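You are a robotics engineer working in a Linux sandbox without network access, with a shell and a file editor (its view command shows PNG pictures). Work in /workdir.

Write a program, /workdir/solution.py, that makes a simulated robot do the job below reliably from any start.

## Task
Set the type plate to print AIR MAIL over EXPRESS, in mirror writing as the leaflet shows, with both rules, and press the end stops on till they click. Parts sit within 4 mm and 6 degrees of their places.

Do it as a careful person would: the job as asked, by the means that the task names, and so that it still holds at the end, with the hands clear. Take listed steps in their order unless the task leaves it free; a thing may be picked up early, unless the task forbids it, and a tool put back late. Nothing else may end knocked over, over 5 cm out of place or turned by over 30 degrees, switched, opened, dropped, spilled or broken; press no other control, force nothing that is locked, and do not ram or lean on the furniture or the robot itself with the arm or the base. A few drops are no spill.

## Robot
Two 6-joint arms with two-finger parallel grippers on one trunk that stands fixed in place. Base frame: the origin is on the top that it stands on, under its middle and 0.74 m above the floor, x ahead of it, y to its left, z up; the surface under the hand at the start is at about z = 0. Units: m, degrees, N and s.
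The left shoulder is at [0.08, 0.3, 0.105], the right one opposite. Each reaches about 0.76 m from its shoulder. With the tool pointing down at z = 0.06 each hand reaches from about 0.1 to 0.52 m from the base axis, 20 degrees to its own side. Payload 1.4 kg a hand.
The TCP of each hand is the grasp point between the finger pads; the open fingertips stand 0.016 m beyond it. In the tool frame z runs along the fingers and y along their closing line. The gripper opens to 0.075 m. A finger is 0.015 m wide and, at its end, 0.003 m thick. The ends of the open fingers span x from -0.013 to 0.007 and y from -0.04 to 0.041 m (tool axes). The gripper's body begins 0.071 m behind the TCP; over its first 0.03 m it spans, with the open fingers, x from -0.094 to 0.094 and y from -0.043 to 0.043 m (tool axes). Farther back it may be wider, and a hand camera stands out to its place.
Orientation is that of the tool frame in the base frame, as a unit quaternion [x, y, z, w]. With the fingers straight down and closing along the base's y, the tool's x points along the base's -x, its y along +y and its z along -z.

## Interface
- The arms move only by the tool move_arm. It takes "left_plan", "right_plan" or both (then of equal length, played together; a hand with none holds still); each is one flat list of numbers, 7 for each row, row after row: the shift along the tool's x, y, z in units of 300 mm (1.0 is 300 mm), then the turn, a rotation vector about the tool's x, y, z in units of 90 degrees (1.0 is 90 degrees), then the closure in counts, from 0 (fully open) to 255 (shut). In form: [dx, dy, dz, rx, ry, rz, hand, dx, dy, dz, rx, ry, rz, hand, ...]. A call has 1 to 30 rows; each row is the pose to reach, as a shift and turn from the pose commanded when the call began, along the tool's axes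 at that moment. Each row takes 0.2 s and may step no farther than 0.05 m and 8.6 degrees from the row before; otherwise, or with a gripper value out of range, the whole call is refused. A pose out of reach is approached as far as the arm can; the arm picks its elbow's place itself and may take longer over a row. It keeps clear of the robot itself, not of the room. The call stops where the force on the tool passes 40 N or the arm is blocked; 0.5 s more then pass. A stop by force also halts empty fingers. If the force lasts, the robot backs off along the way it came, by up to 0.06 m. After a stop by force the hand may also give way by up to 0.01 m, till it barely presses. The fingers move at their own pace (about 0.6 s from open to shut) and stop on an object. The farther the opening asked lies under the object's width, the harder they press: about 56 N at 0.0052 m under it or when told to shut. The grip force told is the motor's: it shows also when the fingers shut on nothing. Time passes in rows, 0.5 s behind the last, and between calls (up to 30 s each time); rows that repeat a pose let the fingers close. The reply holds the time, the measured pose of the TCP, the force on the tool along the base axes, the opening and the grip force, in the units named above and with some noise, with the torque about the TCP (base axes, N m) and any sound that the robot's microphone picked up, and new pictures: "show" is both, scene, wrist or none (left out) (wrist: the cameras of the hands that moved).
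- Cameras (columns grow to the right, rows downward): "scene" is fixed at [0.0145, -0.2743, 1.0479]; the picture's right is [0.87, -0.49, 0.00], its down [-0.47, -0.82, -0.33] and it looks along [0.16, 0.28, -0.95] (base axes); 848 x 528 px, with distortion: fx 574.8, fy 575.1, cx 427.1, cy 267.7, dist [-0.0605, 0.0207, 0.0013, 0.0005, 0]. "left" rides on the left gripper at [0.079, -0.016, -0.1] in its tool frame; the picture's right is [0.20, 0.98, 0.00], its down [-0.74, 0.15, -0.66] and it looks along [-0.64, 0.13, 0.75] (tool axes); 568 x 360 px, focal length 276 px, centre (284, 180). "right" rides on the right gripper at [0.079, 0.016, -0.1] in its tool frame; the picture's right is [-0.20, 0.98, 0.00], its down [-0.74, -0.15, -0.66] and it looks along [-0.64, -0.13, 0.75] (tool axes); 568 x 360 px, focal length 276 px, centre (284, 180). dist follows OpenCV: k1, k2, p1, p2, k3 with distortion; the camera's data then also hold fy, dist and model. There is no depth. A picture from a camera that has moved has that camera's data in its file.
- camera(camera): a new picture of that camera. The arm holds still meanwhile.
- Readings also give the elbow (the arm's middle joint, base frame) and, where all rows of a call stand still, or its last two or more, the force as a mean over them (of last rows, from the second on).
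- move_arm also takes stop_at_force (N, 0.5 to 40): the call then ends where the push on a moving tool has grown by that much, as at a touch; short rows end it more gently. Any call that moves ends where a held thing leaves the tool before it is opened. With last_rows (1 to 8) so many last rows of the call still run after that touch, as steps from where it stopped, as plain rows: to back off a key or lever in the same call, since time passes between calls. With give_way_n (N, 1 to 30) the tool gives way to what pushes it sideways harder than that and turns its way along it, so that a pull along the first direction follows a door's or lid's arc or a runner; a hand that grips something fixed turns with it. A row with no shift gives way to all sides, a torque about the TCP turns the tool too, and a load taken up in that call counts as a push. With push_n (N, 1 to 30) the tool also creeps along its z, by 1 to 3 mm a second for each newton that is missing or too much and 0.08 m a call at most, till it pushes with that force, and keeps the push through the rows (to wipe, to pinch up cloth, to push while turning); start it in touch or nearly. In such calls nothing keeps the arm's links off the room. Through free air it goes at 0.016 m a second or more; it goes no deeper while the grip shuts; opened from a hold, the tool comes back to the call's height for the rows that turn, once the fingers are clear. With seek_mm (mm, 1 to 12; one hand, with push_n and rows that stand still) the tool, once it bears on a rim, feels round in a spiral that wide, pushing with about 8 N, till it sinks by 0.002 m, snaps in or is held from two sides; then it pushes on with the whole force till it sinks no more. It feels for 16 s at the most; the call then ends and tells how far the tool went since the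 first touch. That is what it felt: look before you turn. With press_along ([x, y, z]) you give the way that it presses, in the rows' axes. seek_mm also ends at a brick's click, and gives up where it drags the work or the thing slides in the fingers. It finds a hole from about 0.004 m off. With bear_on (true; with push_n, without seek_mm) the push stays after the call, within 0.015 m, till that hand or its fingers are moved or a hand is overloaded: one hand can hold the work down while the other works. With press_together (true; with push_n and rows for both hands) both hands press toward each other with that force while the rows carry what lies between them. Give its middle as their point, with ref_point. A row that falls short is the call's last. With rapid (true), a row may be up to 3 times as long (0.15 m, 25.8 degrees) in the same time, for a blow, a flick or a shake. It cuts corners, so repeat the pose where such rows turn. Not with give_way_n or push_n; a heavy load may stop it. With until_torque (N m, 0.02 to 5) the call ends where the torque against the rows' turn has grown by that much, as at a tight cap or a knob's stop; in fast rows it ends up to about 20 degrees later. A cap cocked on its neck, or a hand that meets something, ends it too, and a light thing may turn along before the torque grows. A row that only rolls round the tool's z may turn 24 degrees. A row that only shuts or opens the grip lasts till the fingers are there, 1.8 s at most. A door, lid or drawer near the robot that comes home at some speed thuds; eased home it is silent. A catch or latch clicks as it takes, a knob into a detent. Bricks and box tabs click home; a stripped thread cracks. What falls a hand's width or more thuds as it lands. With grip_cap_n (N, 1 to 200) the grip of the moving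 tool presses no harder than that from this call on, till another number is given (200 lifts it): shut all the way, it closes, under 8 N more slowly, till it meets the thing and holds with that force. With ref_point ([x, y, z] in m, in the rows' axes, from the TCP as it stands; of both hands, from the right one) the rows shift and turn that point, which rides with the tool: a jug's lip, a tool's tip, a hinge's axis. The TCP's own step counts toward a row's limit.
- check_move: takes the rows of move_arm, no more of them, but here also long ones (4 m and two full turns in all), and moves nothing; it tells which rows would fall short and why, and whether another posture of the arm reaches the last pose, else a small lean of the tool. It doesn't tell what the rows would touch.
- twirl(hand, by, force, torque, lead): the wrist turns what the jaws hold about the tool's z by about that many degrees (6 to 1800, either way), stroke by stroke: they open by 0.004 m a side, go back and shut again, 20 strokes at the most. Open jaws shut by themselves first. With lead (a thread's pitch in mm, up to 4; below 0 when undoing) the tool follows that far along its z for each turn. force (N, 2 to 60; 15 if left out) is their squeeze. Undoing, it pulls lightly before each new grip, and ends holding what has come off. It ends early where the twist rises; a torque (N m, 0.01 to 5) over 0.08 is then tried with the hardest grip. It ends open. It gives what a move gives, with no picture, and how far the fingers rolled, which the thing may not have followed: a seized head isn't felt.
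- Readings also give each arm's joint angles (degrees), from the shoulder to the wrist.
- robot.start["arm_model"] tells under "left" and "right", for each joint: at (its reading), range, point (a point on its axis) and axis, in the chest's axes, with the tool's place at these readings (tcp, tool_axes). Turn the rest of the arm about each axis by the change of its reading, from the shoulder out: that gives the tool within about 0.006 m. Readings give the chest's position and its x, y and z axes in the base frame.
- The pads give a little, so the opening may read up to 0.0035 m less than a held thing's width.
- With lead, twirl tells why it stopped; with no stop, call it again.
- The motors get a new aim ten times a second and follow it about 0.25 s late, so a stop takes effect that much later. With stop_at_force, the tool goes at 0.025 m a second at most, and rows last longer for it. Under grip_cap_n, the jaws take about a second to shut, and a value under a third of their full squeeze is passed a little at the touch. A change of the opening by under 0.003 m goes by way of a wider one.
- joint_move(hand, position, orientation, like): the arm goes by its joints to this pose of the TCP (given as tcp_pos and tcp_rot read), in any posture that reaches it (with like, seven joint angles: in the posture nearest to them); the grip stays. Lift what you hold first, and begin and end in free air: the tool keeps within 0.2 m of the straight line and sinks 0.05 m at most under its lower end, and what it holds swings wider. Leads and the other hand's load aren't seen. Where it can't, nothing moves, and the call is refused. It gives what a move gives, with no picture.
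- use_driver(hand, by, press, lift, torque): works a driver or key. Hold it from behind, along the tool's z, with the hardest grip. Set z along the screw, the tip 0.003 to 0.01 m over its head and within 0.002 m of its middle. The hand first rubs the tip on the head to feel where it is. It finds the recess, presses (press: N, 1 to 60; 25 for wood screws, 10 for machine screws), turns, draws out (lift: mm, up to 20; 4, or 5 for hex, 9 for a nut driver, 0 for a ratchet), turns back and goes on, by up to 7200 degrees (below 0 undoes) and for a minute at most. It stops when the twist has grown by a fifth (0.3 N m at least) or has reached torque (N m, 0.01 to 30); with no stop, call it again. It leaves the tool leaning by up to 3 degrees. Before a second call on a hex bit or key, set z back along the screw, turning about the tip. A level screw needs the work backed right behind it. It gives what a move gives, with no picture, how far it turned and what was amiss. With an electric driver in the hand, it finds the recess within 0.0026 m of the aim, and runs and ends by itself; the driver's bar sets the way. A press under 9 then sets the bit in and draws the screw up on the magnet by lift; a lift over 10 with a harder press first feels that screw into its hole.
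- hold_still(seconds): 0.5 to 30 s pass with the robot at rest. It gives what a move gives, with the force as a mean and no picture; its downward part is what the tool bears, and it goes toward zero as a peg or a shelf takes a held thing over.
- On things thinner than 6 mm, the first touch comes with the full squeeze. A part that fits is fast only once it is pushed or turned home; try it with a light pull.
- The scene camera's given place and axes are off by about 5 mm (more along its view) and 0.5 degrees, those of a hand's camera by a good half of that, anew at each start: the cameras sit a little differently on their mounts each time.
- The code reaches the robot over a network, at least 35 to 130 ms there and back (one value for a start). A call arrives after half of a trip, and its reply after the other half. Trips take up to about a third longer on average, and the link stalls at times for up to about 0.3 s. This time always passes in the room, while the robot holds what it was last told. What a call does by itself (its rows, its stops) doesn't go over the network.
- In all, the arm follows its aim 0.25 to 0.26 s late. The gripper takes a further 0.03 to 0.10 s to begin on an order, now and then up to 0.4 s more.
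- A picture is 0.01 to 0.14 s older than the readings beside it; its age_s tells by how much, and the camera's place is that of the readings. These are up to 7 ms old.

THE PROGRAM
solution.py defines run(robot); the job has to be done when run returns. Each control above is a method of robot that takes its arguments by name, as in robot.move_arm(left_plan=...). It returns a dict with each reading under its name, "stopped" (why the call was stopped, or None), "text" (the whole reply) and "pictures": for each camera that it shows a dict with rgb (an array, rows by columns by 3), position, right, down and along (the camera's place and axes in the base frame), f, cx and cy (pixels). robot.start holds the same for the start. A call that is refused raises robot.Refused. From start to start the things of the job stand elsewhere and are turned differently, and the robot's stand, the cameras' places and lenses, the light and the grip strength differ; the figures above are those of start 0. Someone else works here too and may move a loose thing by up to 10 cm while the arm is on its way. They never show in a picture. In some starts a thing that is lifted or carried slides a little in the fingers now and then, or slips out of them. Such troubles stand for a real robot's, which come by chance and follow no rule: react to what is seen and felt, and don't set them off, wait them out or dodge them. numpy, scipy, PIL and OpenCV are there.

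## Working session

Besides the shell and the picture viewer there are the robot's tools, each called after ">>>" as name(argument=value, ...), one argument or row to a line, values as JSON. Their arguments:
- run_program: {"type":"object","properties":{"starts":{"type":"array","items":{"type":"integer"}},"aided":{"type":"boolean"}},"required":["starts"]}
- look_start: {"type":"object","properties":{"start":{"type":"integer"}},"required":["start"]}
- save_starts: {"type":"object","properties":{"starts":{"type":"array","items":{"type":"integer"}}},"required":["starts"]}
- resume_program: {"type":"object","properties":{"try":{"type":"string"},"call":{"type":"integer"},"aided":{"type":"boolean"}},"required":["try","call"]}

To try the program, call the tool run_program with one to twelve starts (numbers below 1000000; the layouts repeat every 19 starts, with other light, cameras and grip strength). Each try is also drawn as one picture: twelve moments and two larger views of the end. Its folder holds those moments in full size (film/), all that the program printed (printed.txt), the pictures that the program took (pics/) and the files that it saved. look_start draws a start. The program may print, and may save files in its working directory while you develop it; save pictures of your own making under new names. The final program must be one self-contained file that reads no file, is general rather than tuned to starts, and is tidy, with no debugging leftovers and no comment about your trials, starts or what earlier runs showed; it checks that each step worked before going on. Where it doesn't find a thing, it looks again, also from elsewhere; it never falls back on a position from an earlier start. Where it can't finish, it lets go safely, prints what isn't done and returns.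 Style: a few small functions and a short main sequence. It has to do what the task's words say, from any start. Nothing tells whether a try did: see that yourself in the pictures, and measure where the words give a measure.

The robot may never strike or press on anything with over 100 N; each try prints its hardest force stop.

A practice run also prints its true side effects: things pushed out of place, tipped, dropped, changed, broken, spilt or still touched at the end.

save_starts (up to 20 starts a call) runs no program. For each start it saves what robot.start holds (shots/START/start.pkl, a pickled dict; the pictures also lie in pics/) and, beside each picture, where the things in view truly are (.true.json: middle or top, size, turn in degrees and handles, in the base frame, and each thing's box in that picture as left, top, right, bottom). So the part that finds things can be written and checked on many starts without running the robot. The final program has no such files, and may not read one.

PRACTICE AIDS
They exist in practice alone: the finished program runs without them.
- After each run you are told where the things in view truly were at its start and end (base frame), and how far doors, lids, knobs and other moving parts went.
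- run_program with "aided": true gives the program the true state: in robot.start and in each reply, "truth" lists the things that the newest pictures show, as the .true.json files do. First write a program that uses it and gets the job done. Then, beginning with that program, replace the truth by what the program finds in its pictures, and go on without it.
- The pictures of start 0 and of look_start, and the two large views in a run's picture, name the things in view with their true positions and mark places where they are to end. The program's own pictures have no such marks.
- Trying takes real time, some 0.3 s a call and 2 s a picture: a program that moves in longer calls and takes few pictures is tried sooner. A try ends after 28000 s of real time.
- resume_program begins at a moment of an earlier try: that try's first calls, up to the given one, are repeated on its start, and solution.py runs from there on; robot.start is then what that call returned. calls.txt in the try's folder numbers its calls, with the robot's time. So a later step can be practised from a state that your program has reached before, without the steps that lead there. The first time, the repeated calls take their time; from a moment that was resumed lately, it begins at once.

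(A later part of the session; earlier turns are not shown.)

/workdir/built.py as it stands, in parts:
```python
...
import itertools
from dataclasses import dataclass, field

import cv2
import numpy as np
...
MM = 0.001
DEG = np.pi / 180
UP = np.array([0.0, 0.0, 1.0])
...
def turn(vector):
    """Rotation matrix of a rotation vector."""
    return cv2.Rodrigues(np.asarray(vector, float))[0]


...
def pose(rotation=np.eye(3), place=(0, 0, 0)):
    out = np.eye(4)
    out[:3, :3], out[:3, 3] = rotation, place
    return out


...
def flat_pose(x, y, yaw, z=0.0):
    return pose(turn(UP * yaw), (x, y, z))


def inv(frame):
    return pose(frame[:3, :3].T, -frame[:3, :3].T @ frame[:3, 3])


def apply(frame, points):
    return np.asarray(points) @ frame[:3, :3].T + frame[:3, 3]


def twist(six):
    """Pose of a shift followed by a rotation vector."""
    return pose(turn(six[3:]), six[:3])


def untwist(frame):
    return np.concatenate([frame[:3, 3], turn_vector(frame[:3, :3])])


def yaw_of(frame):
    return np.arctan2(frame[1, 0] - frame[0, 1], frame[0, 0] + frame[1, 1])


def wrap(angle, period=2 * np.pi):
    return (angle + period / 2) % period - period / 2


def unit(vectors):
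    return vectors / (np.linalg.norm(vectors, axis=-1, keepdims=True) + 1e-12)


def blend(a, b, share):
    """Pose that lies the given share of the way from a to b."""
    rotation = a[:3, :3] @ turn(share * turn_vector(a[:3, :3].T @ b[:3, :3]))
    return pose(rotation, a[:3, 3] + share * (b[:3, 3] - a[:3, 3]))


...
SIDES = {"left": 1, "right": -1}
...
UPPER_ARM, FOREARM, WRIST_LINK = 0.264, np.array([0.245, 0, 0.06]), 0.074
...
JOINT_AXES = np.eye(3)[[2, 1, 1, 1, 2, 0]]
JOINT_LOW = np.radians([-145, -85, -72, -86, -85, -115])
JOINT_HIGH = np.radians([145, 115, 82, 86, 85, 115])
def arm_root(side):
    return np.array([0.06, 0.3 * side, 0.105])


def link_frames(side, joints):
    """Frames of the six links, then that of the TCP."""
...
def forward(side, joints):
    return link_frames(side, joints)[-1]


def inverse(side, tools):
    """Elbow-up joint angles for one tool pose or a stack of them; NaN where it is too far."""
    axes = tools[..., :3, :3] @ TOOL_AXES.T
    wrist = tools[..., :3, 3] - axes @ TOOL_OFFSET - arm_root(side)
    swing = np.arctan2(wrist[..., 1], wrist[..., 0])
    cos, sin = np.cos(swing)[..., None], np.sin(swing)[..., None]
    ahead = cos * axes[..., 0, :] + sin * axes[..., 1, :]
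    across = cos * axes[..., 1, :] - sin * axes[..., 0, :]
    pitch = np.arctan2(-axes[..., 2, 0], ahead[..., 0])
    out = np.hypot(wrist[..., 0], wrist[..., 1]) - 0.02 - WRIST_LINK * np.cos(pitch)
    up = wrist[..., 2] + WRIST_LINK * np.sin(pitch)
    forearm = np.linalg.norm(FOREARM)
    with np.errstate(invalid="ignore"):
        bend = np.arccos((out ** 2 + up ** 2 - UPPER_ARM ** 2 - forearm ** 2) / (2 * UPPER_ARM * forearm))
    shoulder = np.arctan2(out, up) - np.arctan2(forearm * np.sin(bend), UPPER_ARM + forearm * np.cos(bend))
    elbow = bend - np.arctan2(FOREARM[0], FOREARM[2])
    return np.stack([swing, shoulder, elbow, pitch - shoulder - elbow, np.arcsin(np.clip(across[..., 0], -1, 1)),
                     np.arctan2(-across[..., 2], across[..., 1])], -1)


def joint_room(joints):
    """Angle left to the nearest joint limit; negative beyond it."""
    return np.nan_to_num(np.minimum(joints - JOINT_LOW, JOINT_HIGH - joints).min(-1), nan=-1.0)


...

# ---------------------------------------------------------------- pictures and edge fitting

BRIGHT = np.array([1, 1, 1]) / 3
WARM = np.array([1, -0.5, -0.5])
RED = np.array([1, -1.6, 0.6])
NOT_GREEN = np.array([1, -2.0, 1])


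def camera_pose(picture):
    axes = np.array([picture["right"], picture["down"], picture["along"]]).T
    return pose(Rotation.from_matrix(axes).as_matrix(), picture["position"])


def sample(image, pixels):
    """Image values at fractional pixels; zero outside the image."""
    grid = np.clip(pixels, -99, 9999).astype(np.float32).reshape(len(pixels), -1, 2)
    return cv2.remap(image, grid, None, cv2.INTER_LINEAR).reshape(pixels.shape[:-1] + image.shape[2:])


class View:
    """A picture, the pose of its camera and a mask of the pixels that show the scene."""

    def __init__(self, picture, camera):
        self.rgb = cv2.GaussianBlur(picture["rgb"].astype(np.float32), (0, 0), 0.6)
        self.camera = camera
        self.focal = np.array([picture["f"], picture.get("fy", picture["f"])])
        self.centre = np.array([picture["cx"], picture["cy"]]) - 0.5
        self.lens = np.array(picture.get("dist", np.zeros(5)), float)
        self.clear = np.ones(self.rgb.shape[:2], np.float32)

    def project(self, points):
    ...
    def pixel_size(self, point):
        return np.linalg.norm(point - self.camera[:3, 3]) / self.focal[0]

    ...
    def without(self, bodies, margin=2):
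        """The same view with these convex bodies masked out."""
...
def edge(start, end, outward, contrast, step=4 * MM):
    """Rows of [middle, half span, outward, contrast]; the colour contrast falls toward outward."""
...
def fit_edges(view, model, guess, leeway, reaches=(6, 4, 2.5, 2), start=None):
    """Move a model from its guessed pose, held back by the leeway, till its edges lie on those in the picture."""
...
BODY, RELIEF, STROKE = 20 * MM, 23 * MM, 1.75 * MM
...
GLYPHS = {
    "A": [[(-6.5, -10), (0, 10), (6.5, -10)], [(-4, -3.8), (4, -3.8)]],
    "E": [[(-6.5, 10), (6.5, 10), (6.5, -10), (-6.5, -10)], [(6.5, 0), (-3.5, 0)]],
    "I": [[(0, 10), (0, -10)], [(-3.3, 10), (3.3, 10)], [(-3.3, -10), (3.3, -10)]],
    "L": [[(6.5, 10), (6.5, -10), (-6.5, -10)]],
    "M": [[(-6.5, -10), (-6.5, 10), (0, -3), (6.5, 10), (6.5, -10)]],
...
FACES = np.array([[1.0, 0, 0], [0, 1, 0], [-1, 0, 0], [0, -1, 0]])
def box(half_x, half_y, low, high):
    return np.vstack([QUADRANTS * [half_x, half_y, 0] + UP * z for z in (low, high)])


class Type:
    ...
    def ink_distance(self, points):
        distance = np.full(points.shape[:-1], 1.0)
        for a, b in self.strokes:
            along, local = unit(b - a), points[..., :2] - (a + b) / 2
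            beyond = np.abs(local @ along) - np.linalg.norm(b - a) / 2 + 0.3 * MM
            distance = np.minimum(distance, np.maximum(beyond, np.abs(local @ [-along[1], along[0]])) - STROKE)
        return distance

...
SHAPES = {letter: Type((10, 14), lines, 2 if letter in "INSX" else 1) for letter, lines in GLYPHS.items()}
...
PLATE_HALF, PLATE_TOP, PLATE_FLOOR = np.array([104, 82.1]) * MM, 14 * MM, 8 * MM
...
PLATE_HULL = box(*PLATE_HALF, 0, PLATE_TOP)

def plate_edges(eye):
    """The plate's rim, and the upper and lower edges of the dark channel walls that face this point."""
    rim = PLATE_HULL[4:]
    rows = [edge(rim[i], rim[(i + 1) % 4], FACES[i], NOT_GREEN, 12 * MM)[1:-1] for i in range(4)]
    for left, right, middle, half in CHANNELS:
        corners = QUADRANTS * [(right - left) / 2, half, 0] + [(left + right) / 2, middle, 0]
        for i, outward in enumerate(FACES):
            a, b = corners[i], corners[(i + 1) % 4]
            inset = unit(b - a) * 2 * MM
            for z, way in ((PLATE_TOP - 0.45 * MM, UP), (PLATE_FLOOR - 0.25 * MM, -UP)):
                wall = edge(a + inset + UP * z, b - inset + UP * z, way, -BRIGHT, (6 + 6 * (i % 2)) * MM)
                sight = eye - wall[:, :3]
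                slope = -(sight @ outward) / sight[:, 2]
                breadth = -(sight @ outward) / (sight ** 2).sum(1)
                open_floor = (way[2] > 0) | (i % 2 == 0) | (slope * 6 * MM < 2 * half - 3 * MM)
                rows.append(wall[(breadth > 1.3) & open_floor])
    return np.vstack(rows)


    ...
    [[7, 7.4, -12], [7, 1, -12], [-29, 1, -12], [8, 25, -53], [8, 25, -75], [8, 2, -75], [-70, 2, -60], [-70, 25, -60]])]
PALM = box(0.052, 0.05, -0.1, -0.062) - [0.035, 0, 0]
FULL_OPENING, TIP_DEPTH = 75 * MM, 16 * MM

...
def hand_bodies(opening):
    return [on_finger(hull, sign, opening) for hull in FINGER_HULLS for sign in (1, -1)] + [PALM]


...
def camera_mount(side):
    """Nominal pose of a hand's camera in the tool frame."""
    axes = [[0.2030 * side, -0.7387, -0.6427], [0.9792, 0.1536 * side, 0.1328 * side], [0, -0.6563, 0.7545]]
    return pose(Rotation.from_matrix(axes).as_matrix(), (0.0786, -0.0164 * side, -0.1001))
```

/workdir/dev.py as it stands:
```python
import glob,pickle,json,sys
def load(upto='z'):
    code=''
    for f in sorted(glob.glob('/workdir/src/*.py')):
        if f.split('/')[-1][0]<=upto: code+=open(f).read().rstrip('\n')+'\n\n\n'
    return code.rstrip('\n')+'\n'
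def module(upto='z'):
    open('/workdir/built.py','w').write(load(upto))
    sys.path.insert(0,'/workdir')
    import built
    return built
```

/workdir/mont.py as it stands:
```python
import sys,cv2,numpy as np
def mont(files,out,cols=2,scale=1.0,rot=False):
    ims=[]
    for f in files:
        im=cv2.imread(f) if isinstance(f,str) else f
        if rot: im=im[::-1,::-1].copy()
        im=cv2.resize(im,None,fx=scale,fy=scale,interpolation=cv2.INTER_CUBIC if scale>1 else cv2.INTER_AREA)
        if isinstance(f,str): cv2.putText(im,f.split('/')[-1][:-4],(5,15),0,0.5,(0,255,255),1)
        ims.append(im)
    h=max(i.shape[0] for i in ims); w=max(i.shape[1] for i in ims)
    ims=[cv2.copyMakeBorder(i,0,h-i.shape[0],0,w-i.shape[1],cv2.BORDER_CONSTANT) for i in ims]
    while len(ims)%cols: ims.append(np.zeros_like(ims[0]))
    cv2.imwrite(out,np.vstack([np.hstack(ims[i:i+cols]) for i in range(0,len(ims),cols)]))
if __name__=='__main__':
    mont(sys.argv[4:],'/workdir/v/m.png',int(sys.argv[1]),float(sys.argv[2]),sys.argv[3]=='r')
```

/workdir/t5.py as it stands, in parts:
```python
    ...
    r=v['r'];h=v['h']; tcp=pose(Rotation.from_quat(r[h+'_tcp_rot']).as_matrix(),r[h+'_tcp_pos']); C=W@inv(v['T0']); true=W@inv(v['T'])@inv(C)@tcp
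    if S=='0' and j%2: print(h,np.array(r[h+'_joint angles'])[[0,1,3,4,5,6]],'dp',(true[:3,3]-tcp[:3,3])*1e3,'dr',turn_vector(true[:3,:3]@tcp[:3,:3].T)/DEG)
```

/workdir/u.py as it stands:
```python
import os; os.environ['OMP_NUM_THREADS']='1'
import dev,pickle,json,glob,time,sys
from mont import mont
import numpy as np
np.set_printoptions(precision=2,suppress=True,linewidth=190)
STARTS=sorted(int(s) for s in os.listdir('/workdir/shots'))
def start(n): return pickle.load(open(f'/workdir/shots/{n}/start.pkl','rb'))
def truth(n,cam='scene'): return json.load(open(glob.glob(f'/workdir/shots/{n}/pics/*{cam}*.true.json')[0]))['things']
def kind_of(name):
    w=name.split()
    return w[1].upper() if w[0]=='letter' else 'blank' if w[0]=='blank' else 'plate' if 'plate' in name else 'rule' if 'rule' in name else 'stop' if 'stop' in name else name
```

```bash
cd /workdir && python3 - <<'E'
import re
s=open('src/c_view.py').read()
s=s.replace('''NOT_GREEN = np.array([1, -2.0, 1])
''','''NOT_GREEN = np.array([1, -2.0, 1])
TABLE_COLOUR = np.array([90.0, 117, 97])
''')
s=s.replace('''def sample(image''','''def white_balance(picture):
    """Gains that give the green table its usual colour."""
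    rgb = cv2.blur(picture["rgb"], (9, 9)).reshape(-1, 3).astype(float)
    other = rgb @ NOT_GREEN
    return TABLE_COLOUR / np.median(rgb[other <= np.percentile(other, 10)], 0)


def sample(image''')
s=s.replace('''    def __init__(self, picture, camera):
        self.rgb = cv2.GaussianBlur(picture["rgb"].astype(np.float32), (0, 0), 0.6)''','''    def __init__(self, picture, camera, gains=1.0):
        self.rgb = cv2.GaussianBlur((picture["rgb"] * gains).astype(np.float32), (0, 0), 0.6)''')
open('src/c_view.py','w').write(s)
s=open('src/a_geom.py').read()
s=s.replace("from dataclasses import dataclass, field\n","from dataclasses import dataclass, field\nfrom functools import lru_cache\n")
open('src/a_geom.py','w').write(s)
s=open('src/d_shapes.py').read()
s=s.replace("PALM = box(0.052, 0.05, -0.1, -0.062) - [0.035, 0, 0]","PALM = box(0.045, 0.05, -0.1, -0.066) - [0.04, 0, 0]")
s+='''

def arm_bodies(side, joints):
    """Rough convex hulls round the links of an arm."""
    frames = link_frames(side, joints)
    spine = [arm_root(side) - 0.08 * UP, frames[1][:3, 3], frames[2][:3, 3], apply(frames[2], (0.05, 0, 0.055)),
             frames[3][:3, 3], frames[4][:3, 3], apply(frames[5], (0.07, 0, 0))]
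    knob = np.vstack([box(0.028, 0.028, -0.028, 0.028), 0.048 * np.eye(3), -0.048 * np.eye(3)])
    hand = hand_bodies(FULL_OPENING) + [CAMERA_HULL]
    return [np.vstack([knob + a, knob + b]) for a, b in zip(spine, spine[1:])] + [apply(frames[6], h) for h in hand]
'''
s=s.replace("FULL_OPENING, TIP_DEPTH","CAMERA_HULL = box(0.055, 0.03, -0.135, -0.085) + [0.055, 0, 0]\nFULL_OPENING, TIP_DEPTH")
open('src/d_shapes.py','w').write(s)
E
cat > src/e_find.py <<'E'
# ---------------------------------------------------------------- finding things in a picture

BLOCK_KINDS = list(GLYPHS) + ["blank"]
YAWS = np.arange(72) * 5 * DEG
PATCH = np.stack(np.meshgrid(*[np.arange(-24, 25) * MM] * 2), -1)
WINDOW = np.linalg.norm(PATCH, axis=-1) < 23 * MM
INK_SHARE = 1.25


@dataclass(eq=False)
class Part:
    kind: str
    frame: np.ndarray
    score: float = 1.0
    scores: dict = field(default_factory=dict)
    seen_close: bool = False

    @property
    def place(self):
        return self.frame[:3, 3]


class Plan:
    """A picture redrawn from above, for one height."""

    def __init__(self, view, centre, half, step, height):
        self.step, self.origin = step, np.asarray(centre[:2]) - half
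        axis = np.arange(0, 2 * half + step / 2, step)
        grid = np.stack(np.meshgrid(axis + self.origin[0], axis + self.origin[1], [height]), -1)[:, :, 0]
        pixels = view.project(grid)
        ahead = (grid - view.camera[:3, 3]) @ view.camera[:3, 2] > 0.02
        self.rgb, self.clear = sample(view.rgb, pixels), (sample(view.clear, pixels) > 0.99) & ahead
        self.bright = self.rgb @ BRIGHT
        self.green = self.clear & (self.rgb @ NOT_GREEN < -0.22 * self.bright) & (self.bright > 35)
        self.warm = self.clear & (self.rgb @ WARM > 0.17 * self.bright + 3)

    def mean(self, mask, radius, inner=0.0):
        """Mean of a mask over a disc or ring round each cell."""
        count = int(radius / self.step)
        distance = np.hypot(*np.ogrid[-count:count + 1, -count:count + 1]) * self.step
        kernel = ((distance <= radius) & (distance >= inner)).astype(np.float32)
        return cv2.filter2D(mask.astype(np.float32), -1, kernel / kernel.sum())

    def peaks(self, score, least, apart):
        score = cv2.GaussianBlur(score.astype(np.float32), (0, 0), 1)
        cells = np.argwhere((score > least) & (score == ndimage.maximum_filter(score, int(apart / self.step) | 1)))
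        return self.origin + cells[:, ::-1] * self.step


@lru_cache(maxsize=None)
def ink_templates(blur):
    turned = [PATCH @ turn(UP * yaw)[:2, :2] for yaw in YAWS]
    inks = [[np.clip(0.5 - SHAPES[kind].ink_distance(grid) / MM, 0, 1) for grid in turned] for kind in BLOCK_KINDS]
    return ndimage.gaussian_filter(np.float32(inks), (0, 0, blur, blur))[:, :, WINDOW]


def outline_templates(eye, blur):
    """A block's outline at the height of the ink, seen from a point given from its foot, for each yaw."""
    masks = np.zeros((len(YAWS),) + WINDOW.shape, np.uint8)
    for mask, yaw in zip(masks, YAWS):
        corners = SHAPES["blank"].corners @ turn(UP * yaw).T
        level = corners + (eye - corners) * (RELIEF - corners[:, 2:]) / (eye[2] - corners[:, 2:])
        cv2.fillConvexPoly(mask, cv2.convexHull(np.int32((level[:, :2] * 0.97 / MM + 24) * 8)), 1, shift=3)
    return ndimage.gaussian_filter(np.float32(masks), (0, blur, blur))[:, WINDOW]


def read_block(view, spot, foot=0.0):
    """The block near this spot: its letter and pose, by correlation with every letter in every turn."""
    centre = np.append(spot, foot)
    blur = float(np.clip(round(2 * view.pixel_size(centre) / MM) / 2, 1, 2.5))
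    outlines = outline_templates(view.camera[:3, 3] - centre, blur)
    templates = (INK_SHARE * ink_templates(blur) + outlines).reshape(-1, outlines.shape[1])
    plan = Plan(view, spot, 31 * MM, MM, foot + RELIEF)
    red = np.float32(plan.rgb @ RED / np.sqrt(plan.bright + 20))
    values, weights = (np.lib.stride_tricks.sliding_window_view(image, WINDOW.shape)[..., WINDOW].reshape(225, -1)
                       for image in (red, np.float32(plan.clear)))

    def correlate(shifts):
        weight = weights[shifts] / (weights[shifts].sum(1, keepdims=True) + 1)
        centred = values[shifts] - (weight * values[shifts]).sum(1, keepdims=True)
        spread = weight @ (templates ** 2).T - (weight @ templates.T) ** 2
        return (weight * centred) @ templates.T / np.sqrt((weight * centred ** 2).sum(1)[:, None] * spread.clip(1e-3) + 1e-6)

    cells = np.argwhere(np.ones((15, 15)))
    coarse = np.flatnonzero((cells % 2 == 1).all(1))
    near = np.flatnonzero(np.abs(cells - cells[coarse[correlate(coarse).max(1).argmax()]]).max(1) <= 2)
    scores = correlate(near).reshape(len(near), len(BLOCK_KINDS), len(YAWS))
    cell, kind, yaw = np.unravel_index(scores.argmax(), scores.shape)
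    frame = flat_pose(*(spot + (cells[near[cell], ::-1] - 7) * MM), YAWS[yaw], foot)
    return Part(BLOCK_KINDS[kind], frame, scores.max(), dict(zip(BLOCK_KINDS, scores.max((0, 2)))))


def find_blocks(view, plan):
    score = plan.mean(plan.warm, 13 * MM) - plan.mean(plan.warm, 32 * MM, 24 * MM)
    alone = plan.mean(plan.green, 36 * MM, 26 * MM) > 0.3
    blocks = [read_block(view, spot) for spot in plan.peaks(score * alone, 0.55, 30 * MM)]
    return [block for block in blocks if block.score > 0.75]


def find_stops(view, plan):
    shade = plan.mean(plan.bright * plan.green, 34 * MM, 22 * MM) / (plan.mean(plan.green, 34 * MM, 22 * MM) + 0.01)
    dark = plan.clear & ~plan.green & ~plan.warm & (plan.bright < 0.72 * shade)
    score = plan.mean(dark, 11 * MM) - 2 * plan.mean(dark, 32 * MM, 22 * MM)
    alone = plan.mean(plan.green, 34 * MM, 22 * MM) > 0.45
    return [Part("stop", flat_pose(*spot, 0)) for spot in plan.peaks(score * alone, 0.55, 30 * MM)]


def find_rules(view, centre, half):
    plan = Plan(view, centre, half, 1.5 * MM, RELIEF)
    red = np.float32(plan.rgb @ RED / (plan.bright + 20))
    ridge = plan.warm & (red > 0.1) & (red - cv2.GaussianBlur(red, (0, 0), 3) > 0.06)
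    lines = cv2.HoughLinesP(np.uint8(ridge), 1, 0.5 * DEG, 40, minLineLength=60, maxLineGap=3)
    rules = []
    for ends in [] if lines is None else plan.origin + lines.reshape(-1, 2, 2) * plan.step:
        along = unit(ends[1] - ends[0])
        offsets = np.arange(-140, 141)[:, None] * MM
        strip = (ends.mean(0) + offsets * along)[:, None] + np.array([[-25], [-2], [0], [2], [25]]) * MM * [-along[1], along[0]]
        warm, green = (sample(np.float32(mask), (strip - plan.origin) / plan.step) > 0.5 for mask in (plan.warm, plan.green))
        labels = ndimage.label(warm[:, 1:4].any(1))[0]
        run = labels == labels[140]
        middle = ends.mean(0) + offsets[run].mean() * along
        fresh = all(np.linalg.norm(rule.place[:2] - middle) > 15 * MM for rule in rules)
        if 145 < run.sum() < 190 and green[run][:, [0, 4]].mean(0).max() > 0.5 and fresh:
            rules.append(Part("rule", flat_pose(*middle, np.arctan2(along[1], along[0]))))
    return rules


def find_parts(view, centre, half):
    """The loose parts that stand on the table round this point."""
    plan = Plan(view, centre, half, 2 * MM, 0.6 * BODY)
    rules = find_rules(view, centre, half)
    blocks = [block for block in find_blocks(view, plan)
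              if all((np.abs(apply(inv(rule.frame), block.place)[:2]) > [0.09, 0.014]).any() for rule in rules)]
    return rules + blocks + find_stops(view, plan)
E
cat > t14.py <<'E'
from u import *
dev.module('e')
from built import *
def joints(s,h):
    j=np.radians(s[h+'_joint angles'])[[0,1,3,4,5,6]]; sd=SIDES[h]
    return np.array([-sd*j[0],j[1],j[2]-np.pi/2,j[3],sd*(j[4]-np.pi/2),-sd*j[5]])
ims=[];tot=np.zeros(4,int)
for n in STARTS:
    s=start(n); p=s['pictures']['scene']; t=time.time()
    v=View(p,camera_pose(p),white_balance(p)).without(sum([arm_bodies(SIDES[h],joints(s,h)) for h in SIDES],[]))
    P=find_parts(v,(0.35,0),0.6); t=time.time()-t
    T=[x for x in truth(n) if 'block' in x['name']]; msg=[]; used=set()
    for x in T:
        d=[np.linalg.norm(q.place[:2]-x['centre'][:2]) for q in P]; i=int(np.argmin(d)); k=kind_of(x['name'])
        if d[i]>.025:
            vis=sample(v.clear,v.project(np.array([x['centre']])))[0]>.5
            if vis: msg.append(f'MISS {k}'); tot[1]+=1
            continue
        q=P[i]; used.add(i); dy=wrap(yaw_of(q.frame)-x['yaw']*DEG,2*np.pi/SHAPES[k].turns)/DEG
        if q.kind!=k or abs(dy)>10: msg.append(f'{k}->{q.kind}({q.score:.2f}/{q.scores.get(k,0):.2f},{dy:.0f})'); tot[2]+=1
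        else: tot[0]+=1
    print(n,f'{t:.1f}s',len(used),msg,'| other',' '.join(f'{q.kind}:{q.score:.2f}' if q.score<1 else q.kind for i,q in enumerate(P) if i not in used),'min',f'{min(P[i].score for i in used):.2f}')
    im=np.uint8(v.rgb.clip(0,255))[...,::-1].copy(); im[v.clear<.5]//=2
    for q in P:
        c=v.project(q.place+UP*.02); cv2.putText(im,q.kind[:2],(int(c[0])+8,int(c[1])),0,.45,(0,255,255),1)
    cv2.imwrite(f'v/s{n}.png',im)
print(tot)
E
python3 t14.py
```

```text
0 0.7s 12 [] | other rule T:0.98 N:0.98 min 0.97
1 0.5s 13 ['P->L(0.77/0.76,7)'] | other rule rule T:0.98 N:0.98 stop stop stop min 0.77
2 0.6s 9 ['I->E(0.98/0.98,4)', 'S->T(0.98/0.98,-5)'] | other rule rule L:0.98 N:0.92 I:0.85 stop stop min 0.97
3 0.5s 15 [] | other rule T:0.98 N:0.98 stop stop stop stop min 0.96
4 0.4s 11 [] | other rule N:0.98 stop min 0.97
5 0.6s 15 [] | other rule I:0.81 T:0.98 N:0.98 stop stop min 0.97
6 0.6s 15 [] | other rule rule rule T:0.99 N:0.99 stop stop min 0.98
7 0.7s 12 ['MISS R'] | other rule rule T:0.96 I:0.85 N:0.98 stop min 0.92
8 0.5s 14 ['MISS blank'] | other rule T:0.98 N:0.99 stop stop min 0.98
9 0.5s 14 [] | other rule rule T:0.98 N:0.98 I:0.80 stop min 0.97
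10 0.5s 13 [] | other rule T:0.98 N:0.98 stop stop min 0.98
11 0.6s 11 [] | other rule rule rule T:0.98 A:0.85 stop min 0.97
12 0.5s 13 [] | other rule rule T:0.98 N:0.98 stop stop min 0.96
13 0.5s 13 [] | other rule rule stop stop stop min 0.91
14 0.5s 13 [] | other rule rule rule T:0.97 stop min 0.97
15 0.5s 12 ['MISS blank'] | other rule I:0.89 stop stop min 0.98
16 0.5s 15 ['A->A(0.82/0.82,-92)', 'S->T(0.97/0.97,1)'] | other rule rule L:0.97 M:0.96 stop stop min 0.82
17 0.4s 11 [] | other rule rule T:0.98 N:0.98 stop stop stop min 0.97
18 0.4s 12 ['MISS E'] | other rule T:0.99 stop stop min 0.98
19 0.5s 12 ['A->T(0.97/0.97,169)'] | other rule T:0.98 N:0.98 min 0.97
20 0.5s 11 [] | other rule rule rule T:0.97 stop stop stop min 0.98
25 0.5s 15 [] | other rule rule rule T:0.98 N:0.99 stop stop min 0.98
30 0.5s 11 [] | other rule rule rule stop min 0.97
33 0.5s 14 ['E->T(0.91/0.90,-166)'] | other rule rule rule T:0.98 stop min 0.91
35 0.5s 15 [] | other rule rule rule T:0.98 L:0.97 N:0.98 stop stop min 0.97
37 0.5s 12 ['R->P(0.89/0.86,-134)'] | other rule rule rule T:0.94 N:0.95 stop stop stop min 0.89
54 0.6s 15 [] | other rule rule T:0.98 N:0.98 stop stop min 0.98
56 0.5s 13 ['X->A(0.90/0.89,-2)'] | other rule rule T:0.98 M:0.87 stop stop stop min 0.90
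73 0.5s 15 [] | other rule rule rule T:0.97 N:0.98 stop stop min 0.97
1000 0.5s 14 [] | other rule T:0.97 N:0.98 I:0.78 stop stop min 0.96
5003 0.6s 15 [] | other rule rule T:0.99 N:0.99 stop min 0.98
77777 0.5s 13 [] | other rule T:0.98 N:0.98 stop stop stop stop min 0.98
123456 0.4s 12 [] | other rule stop stop min 0.98
[421   4   9   0]
```

```bash
cd /workdir && python3 mont.py 2 0.95 n v/s2.png v/s3.png v/s16.png v/s37.png
```

```text
(no output)
```

View /workdir/v/m.png

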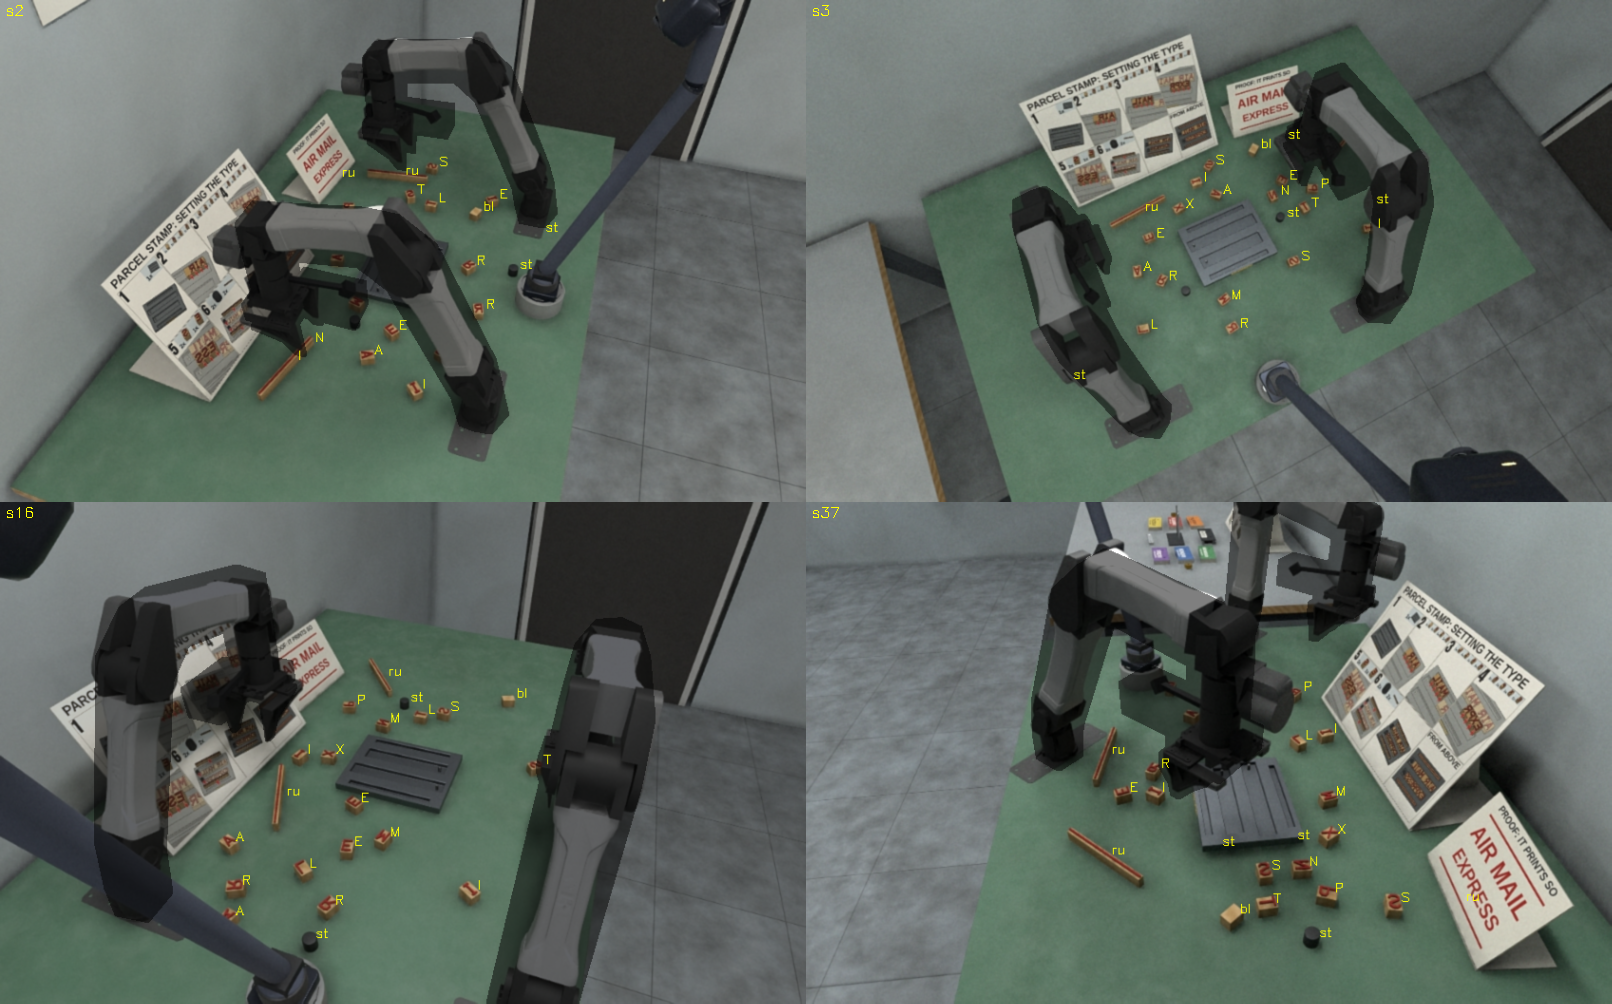

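```bash
cd /workdir && OMP_NUM_THREADS=1 python3 t7.py 2>&1 | grep -A2 -E "lash res|^\[" | head -40; python3 - <<'E'
import pickle
L=pickle.load(open('/workdir/runs/007_start5/log.pkl','rb'))
r=L[3]['r']; print(r['text']); print({k:(type(v).__name__ if k!='pictures' else {a:list(b) for a,b in v.items()}) for k,v in r.items()})
E
```

```text
[ 0.20197 -0.73893 -0.6428   0.07852  0.97939  0.15302  0.13182 -0.01671  0.00096 -0.65618  0.7546  -0.10058] [0.00033 0.00044 0.00038 0.00117 0.00086 0.00104]
0 left off+mount res [0.71 0.91 0.85 0.26 0.27 0.25]
0 left +sag res [0.71 0.83 0.86 0.26 0.28 0.26]
--
0 left +lash res [0.57 0.53 0.78 0.26 0.29 0.24]
    off [ 0.43 -0.04  0.29 -0.73  0.09 -0.73] mount [ 2.03  0.2  -2.77] [0.16 0.11 0.06] sag [ 0.    0.05  0.14  0.34  0.09 -0.  ] 
    base [ 0.49 -0.1  -0.12] [ 0.09 -0.11 -0.05] lash [-0.14 -0.    0.03 -0.02 -0.02 -0.04]
[-0.20411 -0.73852 -0.6426   0.07865  0.97895 -0.15411 -0.13384  0.01626 -0.00018 -0.65639  0.75442 -0.09964] [0.00021 0.0002  0.00018 0.00118 0.00086 0.00124]
0 right off+mount res [1.94 1.34 1.63 0.31 0.24 0.19]
0 right +sag res [1.9  1.48 0.8  0.38 0.29 0.18]
--
0 right +lash res [0.71 0.74 0.6  0.3  0.17 0.12]
    off [ 0.72 -0.41  0.9  -3.35  0.35  1.6 ] mount [ 1.97 -1.32 -2.83] [ 0.1  -0.11 -0.  ] sag [0.   0.02 0.07 0.3  0.25 0.  ] 
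    base [-5.09 -1.05 -1.28] [-0.08 -0.5  -0.61] lash [-0.11 -0.06 -0.03 -0.03 -0.08 -0.05]
--
5 left +lash res [8.65 7.42 6.18 0.6  1.14 0.39]
    off [ 0.16 -6.28  4.26 -6.7  -1.81 -0.3 ] mount [ 5.71 -4.02 -3.09] [-0.05 -0.02  0.09] sag [0.   0.2  0.42 0.51 0.1  0.  ] 
    base [-2.42  3.31 -1.56] [-0.42 -0.17  0.36] lash [-0.28  0.26  0.05 -0.06 -0.06 -0.12]
--
5 right +lash res [6.89 4.9  2.46 0.37 0.33 0.13]
    off [ 1.79 -2.64  1.2  -4.09 -0.82  4.7 ] mount [-0.72  1.82 -0.61] [-0.27 -0.13 -0.02] sag [0.   0.25 0.12 0.22 0.07 0.  ] 
    base [-3.59 -1.23 -1.06] [ 0.05 -0.34 -0.41] lash [-0.05  0.03  0.03  0.05  0.   -0.05]
--
10 left +lash res [0.43 0.59 0.35 0.29 0.17 0.2 ]
    off [ 0.31 -0.8   1.02  0.56 -0.66 -0.18] mount [-1.64 -2.19 -1.81] [-0.02  0.34  0.41] sag [-0.    0.11 -0.    0.62  0.73 -0.02] 
    base [ 7.57  0.37 -5.53] [ 0.25 -0.61 -0.14] lash [-0.17 -0.1  -0.05  0.03 -0.15 -0.02]
--
10 right +lash res [3.37 2.33 2.72 0.27 1.12 0.13]
    off [-1.34  1.7  -0.8   2.66 -0.01 -0.56] mount [ 3.52  1.08 -1.37] [ 0.21 -0.01 -0.04] sag [-0.    0.   -0.05  0.04  0.01 -0.  ] 
    base [1.18 0.71 0.49] [-0.12  0.04  0.13] lash [-0.18  0.03  0.06 -0.07 -0.01 -0.03]
[0.   7.64 4.53 0.21 0.01 0.  ] [0.   0.97 0.18 0.18 0.07 0.01]
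time_s: 4.3
left_tcp_pos: [0.312, -0.0019, 0.06]
left_tcp_rot: [0.642, 0.767, -0.002, 0.003]
left_wrist_force: [-1.0, 0.6, -0.2]
left_torque: [-0.04, -0.02, -0.02]
left_opening: 0.075
left_grip_force: 0.0
left_joint angles: [53.0, 36.9, 0.0, 70.4, 72.3, 89.9, -26.8]
left_elbow: [0.167, 0.1572, 0.3162]
right_tcp_pos: [0.4, -0.2972, 0.1264]
right_tcp_rot: [-0.005, 1.0, 0.003, -0.01]
right_wrist_force: [-0.5, -0.8, -0.4]
right_torque: [0.03, 0.02, -0.02]
right_opening: 0.075
right_grip_force: 0.1
right_joint angles: [0.4, 26.5, 0.0, 71.7, 83.0, 89.7, -0.2]
right_elbow: [0.1982, -0.299, 0.3411]
left joints allow a turn about the tool's z of: [90.0, -150.0]
chest position: [0.0001, 0.0001, 0.1048]
chest axes: [[1.0, 0.0, 0.0], [0.0, 1.0, 0.0], [0.0, 0.0, 1.0]]
{'stopped': 'NoneType', 'text': 'str', 'time_s': 'float', 'left_tcp_pos': 'list', 'left_tcp_rot': 'list', 'left_wrist_force': 'list', 'left_torque': 'list', 'left_opening': 'float', 'left_grip_force': 'float', 'left_joint angles': 'list', 'left_elbow': 'list', 'right_tcp_pos': 'list', 'right_tcp_rot': 'list', 'right_wrist_force': 'list', 'right_torque': 'list', 'right_opening': 'float', 'right_grip_force': 'float', 'right_joint angles': 'list', 'right_elbow': 'list', "left joints allow a turn about the tool's z of": 'list', 'chest position': 'list', 'chest axes': 'list', 'pictures': {'left': ['position', 'right', 'down', 'along', 'f', 'cx', 'cy', 'age_s', 'rgb']}}
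```

```bash
cd /workdir && python3 - <<'E'
s=open('src/b_kin.py').read()
s=s.replace('''    with np.errstate(invalid="ignore"):
        bend = np.arccos((out ** 2 + up ** 2 - UPPER_ARM ** 2 - forearm ** 2) / (2 * UPPER_ARM * forearm))
''','''    bend = np.arccos(np.clip((out ** 2 + up ** 2 - UPPER_ARM ** 2 - forearm ** 2) / (2 * UPPER_ARM * forearm), -1, 1))
''').replace("a stack of them; NaN where it is too far.","a stack of them; the elbow is straight where it is too far.")
s=s.replace("np.nan_to_num(np.minimum(joints - JOINT_LOW, JOINT_HIGH - joints).min(-1), nan=-1.0)","np.minimum(joints - JOINT_LOW, JOINT_HIGH - joints).min(-1)")
open('src/b_kin.py','w').write(s)

s=open('src/d_shapes.py').read()
s=s.replace('''def plate_edges(eye):
    """The plate's rim, and the upper and lower edges of the dark channel walls that face this point."""
    rim = PLATE_HULL[4:]
    rows = [edge(rim[i], rim[(i + 1) % 4], FACES[i], NOT_GREEN, 12 * MM)[1:-1] for i in range(4)]
''','''def plate_outline(eye):
    """The plate's outline against the table as seen from this point."""
    rows = []
    for i, outward in enumerate(FACES):
        a, b = PLATE_HULL[i], PLATE_HULL[(i + 1) % 4]
        lift = UP * (0 if (eye - a) @ outward > 0 else PLATE_TOP)
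        rows.append(edge(a + lift, b + lift, outward, NOT_GREEN, 12 * MM)[1:-1])
    return np.vstack(rows)


def plate_edges(eye):
    """The plate's outline, and the upper and lower edges of the dark channel walls that face this point."""
    rows = [plate_outline(eye)]
''')
open('src/d_shapes.py','w').write(s)

s=open('src/e_find.py').read()
s=s.replace('''    alone = plan.mean(plan.green, 34 * MM, 22 * MM) > 0.45
    return [Part("stop", flat_pose(*spot, 0)) for spot in plan.peaks(score * alone, 0.55, 30 * MM)]
''','''    alone = plan.mean(plan.green, 32 * MM, 22 * MM) > 0.6
    fits = [fit_edges(view, SHAPES["stop"].edges, flat_pose(*spot, 0), ON_TABLE, (3, 2))
            for spot in plan.peaks(score * alone, 0.55, 30 * MM)]
    return [Part("stop", fit.frame, fit.share) for fit in fits if fit.share > 0.6]
''')
s=s.replace("INK_SHARE = 1.25\n","INK_SHARE = 1.25\nON_TABLE = np.array([0.01, 0.01, 1e-5, 1e-4, 1e-4, 0.1])\n")
s=s.replace("green[run][:, [0, 4]].mean(0).max() > 0.5 and fresh","green[run][:, [0, 4]].mean(0).min() > 0.4 and fresh")
s=s.replace('''    return Part(BLOCK_KINDS[kind], frame, scores.max(), dict(zip(BLOCK_KINDS, scores.max((0, 2)))))''',
'''    score = scores.max() - 0.3 * (1 - weights[near[cell]].mean())
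    return Part(BLOCK_KINDS[kind], frame, score, dict(zip(BLOCK_KINDS, scores.max((0, 2)))))''')
s+='''

def find_plate(view, centre, half):
    """A rough pose of the plate, but for half a turn, and how well it stands out: 2 at the best."""
    plan = Plan(view, centre, half, 5 * MM, PLATE_TOP / 2)
    grey = plan.clear & ~plan.green & ~plan.warm & (plan.bright < 190)
    evidence = np.float32(grey) - plan.green
    grid = np.stack(np.meshgrid(*[np.arange(-32, 33) * plan.step] * 2), -1)
    best = (-np.inf, None)
    for yaw in YAWS[:36]:
        outside = (np.abs(grid @ turn(UP * yaw)[:2, :2]) - PLATE_HALF).max(-1)
        inner, rim = outside < 0, (outside > 4 * MM) & (outside < 24 * MM)
        score = cv2.filter2D(evidence, -1, np.float32(inner / inner.sum() - rim / rim.sum()), borderType=cv2.BORDER_CONSTANT)
        row, column = np.unravel_index(score.argmax(), score.shape)
        if score.max() > best[0]:
            best = (score.max(), flat_pose(*(plan.origin + np.array([column, row]) * plan.step), yaw))
    return best[1], best[0]


def fit_plate(view, rough, leeway):
    """The plate's pose from a rough one, the right way round."""
    frame = fit_edges(view, plate_outline, rough, leeway, (16, 10, 6, 3)).frame
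    fits = [fit_edges(view, plate_edges, start, leeway, (5, 3, 2)) for start in (frame, frame @ flat_pose(0, 0, np.pi))]
    return max(fits, key=lambda fit: fit.hits)
'''
open('src/e_find.py','w').write(s)
E
cat > src/g_arm.py <<'E'
# ---------------------------------------------------------------- one arm

LINK_LOADS = [(1, 1.0, (0, 0, 0.13)), (2, 0.8, (0.12, 0, 0.05)), (3, 0.4, (0.05, 0, 0.02)), (4, 0.35, (0.02, 0, 0)),
              (5, 0.6, (0.08, 0, -0.01))]
PLAY = np.array([0.18, 0.1, 0.1, 0.25, 0.2, 0.2]) * DEG


def gravity_torques(side, joints):
    frames, torques = link_frames(side, joints), np.zeros(6)
    axes = np.array([frame[:3, :3] @ axis for frame, axis in zip(frames, JOINT_AXES)])
    origins = np.array([frame[:3, 3] for frame in frames[:6]])
    for link, mass, centre in LINK_LOADS:
        lever = apply(frames[link], centre) - origins
        torques += 9.8 * mass * (lever[:, 0] * axes[:, 1] - lever[:, 1] * axes[:, 0]) * (np.arange(6) <= link)
    return torques


class Calibration:
    """Kalman estimate of what lies between an arm's readings and its true pose: stand, joint zeros, sag and play."""

    def __init__(self, side):
        self.side = side
        self.state = np.concatenate([np.zeros(12), np.array([0, 0.05, 0.1, 0.3, 0.2, 0]) * DEG, np.zeros(6)])
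        spread = np.concatenate([np.array([9, 9, 5]) * MM, np.array([0.4, 0.4, 0.8, 1.2, 1.5, 1.5, 3, 1.5, 2.5]) * DEG,
                                 np.array([0, 0.12, 0.15, 0.4, 0.4, 0]) * DEG, PLAY])
        self.covariance = np.diag(spread ** 2)

    def bend(self, joints, state):
        return state[6:12] + state[12:18] * gravity_torques(self.side, joints) + state[18:]

    def tool(self, joints, state=None):
        """The true pose of the tool at these readings."""
        state = self.state if state is None else state
        return twist(state[:6]) @ forward(self.side, joints + self.bend(joints, state))

    def joints(self, tools):
        """The readings at which the tool truly has this pose, or these poses."""
        joints = inverse(self.side, inv(twist(self.state[:6])) @ tools)
        typical = np.median(joints.reshape(-1, 6), 0)
        return joints - self.bend(typical - self.state[6:12], self.state)

    def moved(self, change):
        """The play is taken up anew as the joints move."""
        keep = np.concatenate([np.ones(18), np.full(6, np.exp(-0.1 - np.abs(change).max() / (12 * DEG)))])
        self.state, self.covariance = self.state * keep, self.covariance * np.outer(keep, keep)
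        self.covariance[18:, 18:] += np.diag(PLAY ** 2 * (1 - keep[18:] ** 2))

    def slopes(self, joints, frame):
        """How a thing seen at this pose would seem to move with each number of the state."""
        held = inv(self.tool(joints)) @ frame
        steps = np.eye(len(self.state)) * 1e-5
        return np.array([untwist(inv(frame) @ self.tool(joints, self.state + step) @ held) for step in steps]).T / 1e-5

    def spread(self, joints, frame):
        slopes = self.slopes(joints, frame)
        return np.sqrt(np.diag(slopes @ self.covariance @ slopes.T))

    def learn(self, joints, fit, known, spread):
        """Learn from the fit of a thing whose pose is known within the spread, unless the two are at odds."""
        slopes, miss = self.slopes(joints, fit.frame), untwist(inv(fit.frame) @ known)
        noise = np.linalg.inv(fit.information + np.eye(6)) + np.diag(np.square(spread))
        total = np.linalg.inv(slopes @ self.covariance @ slopes.T + noise)
        if miss @ total @ miss > 30:
            return False
        gain = self.covariance @ slopes.T @ total
        self.state = self.state + gain @ miss
        self.covariance = self.covariance - gain @ slopes @ self.covariance
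        return True


class Arm:
    """Moves one arm between true poses and keeps its latest readings and picture."""

    def __init__(self, robot, name):
        self.robot, self.name, self.side = robot, name, SIDES[name]
        self.calibration = Calibration(self.side)
        self.gains = white_balance(robot.start["pictures"][name])
        self.mount = camera_mount(self.side)
        self.joints = self.command = None
        self.closure = 0
        self.note(robot.start)

    def note(self, reply):
        self.reply, self.picture = reply, reply["pictures"].get(self.name)
        if self.picture:
            read = camera_pose(self.picture) @ inv(camera_mount(self.side))
        else:
            read = pose(Rotation.from_quat(self.read("tcp_rot")).as_matrix(), self.read("tcp_pos"))
        joints = inverse(self.side, read)
        if self.joints is not None:
            self.calibration.moved(joints - self.joints)
        self.joints = joints

    def read(self, quantity):
        return self.reply[f"{self.name}_{quantity}"]

    @property
    def tool(self):
        return self.calibration.tool(self.joints)

    def view(self):
        tool = self.tool
        hand = [apply(tool, body) for body in hand_bodies(self.read("opening"))]
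        return View(self.picture, tool @ self.mount, self.gains).without(hand, 3)

    def measure_mount(self):
        """Find the camera's place on the hand from the open fingers in its picture."""
        nominal = camera_mount(self.side)
        fit = fit_edges(View(self.picture, nominal, self.gains), open_finger_edges, np.eye(4),
                        [0.003] * 3 + [0.004] * 3, (14, 10, 6, 4, 2.5))
        if fit.share > 0.6:
            self.mount = inv(fit.frame) @ nominal
        return fit.share > 0.6

    def anchor(self, joints=None):
        """Make the commanded pose known by an absolute move; only in free air."""
        joints = self.joints if joints is None else joints
        target = forward(self.side, np.clip(joints, JOINT_LOW, JOINT_HIGH))
        self.note(self.robot.joint_move(hand=self.name, position=target[:3, 3].tolist(),
                                        orientation=Rotation.from_matrix(target[:3, :3]).as_quat().tolist()))
        self.command = target

    def send(self, commands, look=False, **options):
        """Play these commanded poses as rows; False if the call was stopped."""
        for first in range(0, len(commands), 30):
            batch = commands[first:first + 30]
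            rows = [np.append(untwist(inv(self.command) @ row) / np.repeat([0.3, np.pi / 2], 3), self.closure) for row in batch]
            show = "wrist" if look and first + 30 >= len(commands) else "none"
            self.note(self.robot.move_arm(**{f"{self.name}_plan": np.ravel(rows).tolist()}, show=show, **options))
            self.command = batch[-1]
            if self.reply["stopped"]:
                return False
        return True

    def line(self, target, step=20 * MM, rest=0, trim=False):
        """Commanded poses along a straight line to a true pose; with trim, the present lag is made up for."""
        lag = inverse(self.side, self.command) - self.joints if trim else 0
        goal = forward(self.side, self.calibration.joints(target) + lag)
        way = untwist(inv(self.command) @ goal)
        count = int(max(np.linalg.norm(way[:3]) / step, np.linalg.norm(way[3:]) / (6 * DEG))) + 1
        return [blend(self.command, goal, (k + 1) / count) for k in range(count)] + [goal] * rest

    def move(self, target, step=20 * MM, rest=0, trim=False, **options):
        return self.send(self.line(target, step, rest, trim), **options)

    def grip(self, opening, **options):
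        self.closure = int(round(255 * np.clip(1 - opening / FULL_OPENING, 0, 1)))
        return self.send([self.command] * 3, **options)
E
cat > t15.py <<'E'
from u import *
dev.module('e')
from built import *
def joints(s,h):
    j=np.radians(s[h+'_joint angles'])[[0,1,3,4,5,6]]; sd=SIDES[h]
    return np.array([-sd*j[0],j[1],j[2]-np.pi/2,j[3],sd*(j[4]-np.pi/2),-sd*j[5]])
M=[]
for n in STARTS:
    s=start(n); p=s['pictures']['scene']; t=time.time()
    v=View(p,camera_pose(p),white_balance(p)).without(sum([arm_bodies(SIDES[h],joints(s,h)) for h in SIDES],[]))
    F,sc=find_plate(v,(0.35,0),0.5); f=fit_plate(v,F,ON_TABLE*[2,2,1,1,1,1]); t=time.time()-t
    x=truth(n)[0]; P=find_parts(v,(0.35,0),0.6)
    print(n,f'{t:.1f}s {sc:.2f}',(f.frame[:2,3]-x['centre'][:2])/MM,f"{wrap(yaw_of(f.frame)-x['yaw']*DEG)/DEG:.1f}",f.hits,f'{f.share:.2f}',[f'{q.kind}{q.score:.2f}' for q in P if q.kind in('rule','stop')])
    for h in SIDES: M.append(untwist(inv(camera_mount(SIDES[h]))@inv(pose(Rotation.from_quat(s[h+'_tcp_rot']).as_matrix(),s[h+'_tcp_pos']))@camera_pose(s['pictures'][h])))
M=np.array(M)*1e3; print(M[::2].mean(0),M[::2].std(0),M[1::2].mean(0),M[1::2].std(0))
E
python3 t15.py
```

```text
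0 0.1s 2.00 [-5.32  5.23] 179.8 49 0.91 ['rule1.00']
1 0.1s 2.00 [-7.42 18.4 ] -179.6 52 0.96 ['rule1.00', 'stop1.00']
2 0.1s 1.04 [338.   346.28] 86.3 26 0.48 ['stop1.00']
3 0.1s 2.00 [ 3.31 10.18] -179.4 50 0.93 ['rule1.00', 'stop1.00']
4 0.1s 2.00 [-10.24  -3.45] -179.9 49 0.91 ['rule1.00', 'stop1.00']
5 0.1s 2.00 [ 6.63 -2.89] 180.0 51 0.94 ['stop1.00', 'stop0.83']
6 0.1s 1.99 [8.54 7.  ] 179.7 54 1.00 ['rule1.00', 'rule1.00', 'stop1.00', 'stop0.97']
7 0.1s 1.98 [ -0.59 -11.26] 179.8 54 1.00 ['rule1.00', 'stop0.97']
8 0.1s 2.00 [ 6.09 -3.01] -179.8 53 0.98 ['rule1.00']
9 0.1s 2.00 [-1.81 -6.41] 179.6 53 0.98 ['rule1.00', 'stop1.00']
10 0.1s 2.00 [-1.68  0.23] 179.2 46 0.85 ['rule1.00', 'stop0.97', 'stop0.90']
11 0.1s 1.03 [280.74 230.84] 90.2 8 0.15 ['rule1.00', 'rule1.00', 'stop1.00']
12 0.1s 2.00 [-3.61 -1.36] -179.7 49 0.91 ['rule1.00', 'stop0.93', 'stop1.00']
13 0.1s 1.98 [-9.46 -7.61] 179.8 54 1.00 ['rule1.00', 'stop0.97']
14 0.1s 1.04 [256.78 232.25] 90.8 9 0.17 ['rule1.00', 'rule1.00']
15 0.1s 1.32 [ 0.58 10.68] 179.5 32 0.97 ['rule1.00', 'stop0.71', 'stop1.00']
16 0.1s 1.94 [-6.16 -2.93] 0.4 54 1.00 ['rule1.00', 'rule1.00', 'stop0.83', 'stop1.00']
17 0.1s 1.99 [10.09  0.13] 0.1 49 0.91 ['rule1.00', 'stop1.00']
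18 0.1s 1.00 [275.1  242.35] 93.0 23 0.43 ['rule1.00', 'stop1.00', 'stop1.00']
19 0.1s 2.00 [11.89  2.17] 179.3 50 0.93 ['rule1.00']
20 0.1s 1.26 [ 363.42 -260.65] 173.7 22 0.44 ['rule1.00', 'rule1.00', 'stop1.00']
25 0.1s 2.00 [4.49 6.88] -179.7 54 1.00 ['rule1.00', 'rule1.00', 'stop1.00', 'stop0.86']
30 0.1s 1.28 [-6.74  0.03] -179.7 32 1.00 ['rule1.00', 'rule1.00']
33 0.1s 1.04 [246.77 244.7 ] 90.2 10 0.19 ['rule1.00', 'rule1.00']
35 0.1s 1.98 [-2.68 -2.99] 0.0 49 0.91 ['rule1.00', 'rule1.00', 'stop0.93', 'stop0.93']
37 0.1s 1.51 [-11.07  16.56] 179.4 30 0.79 ['rule1.00', 'rule1.00', 'stop0.87']
54 0.1s 1.99 [-3.66 -2.42] -0.0 54 1.00 ['rule1.00', 'rule1.00', 'stop1.00']
56 0.1s 1.00 [279.61 242.94] 92.4 12 0.22 ['rule1.00', 'stop0.97', 'stop1.00']
73 0.1s 2.00 [-0.35 -2.1 ] 0.3 49 0.91 ['rule1.00', 'rule1.00', 'stop1.00', 'stop0.97']
1000 0.1s 2.00 [10.53 -4.27] 179.6 48 0.89 ['stop0.93', 'stop0.92']
5003 0.1s 1.96 [ 1.35 -9.2 ] 179.7 48 0.89 ['rule1.00', 'rule1.00', 'stop1.00']
77777 0.1s 1.98 [-2.25  5.33] -179.3 51 0.94 ['rule1.00', 'stop1.00', 'stop0.93']
123456 0.1s 1.98 [8.81 1.61] -179.8 54 1.00 ['rule1.00']
[ 0.13  0.37 -0.45 -0.42  0.7   0.71] [0.49 0.39 0.35 1.16 0.96 1.08] [-0.04 -0.36  0.23 -0.76 -0.19 -0.44] [0.25 0.23 0.2  1.   1.16 1.01]
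```

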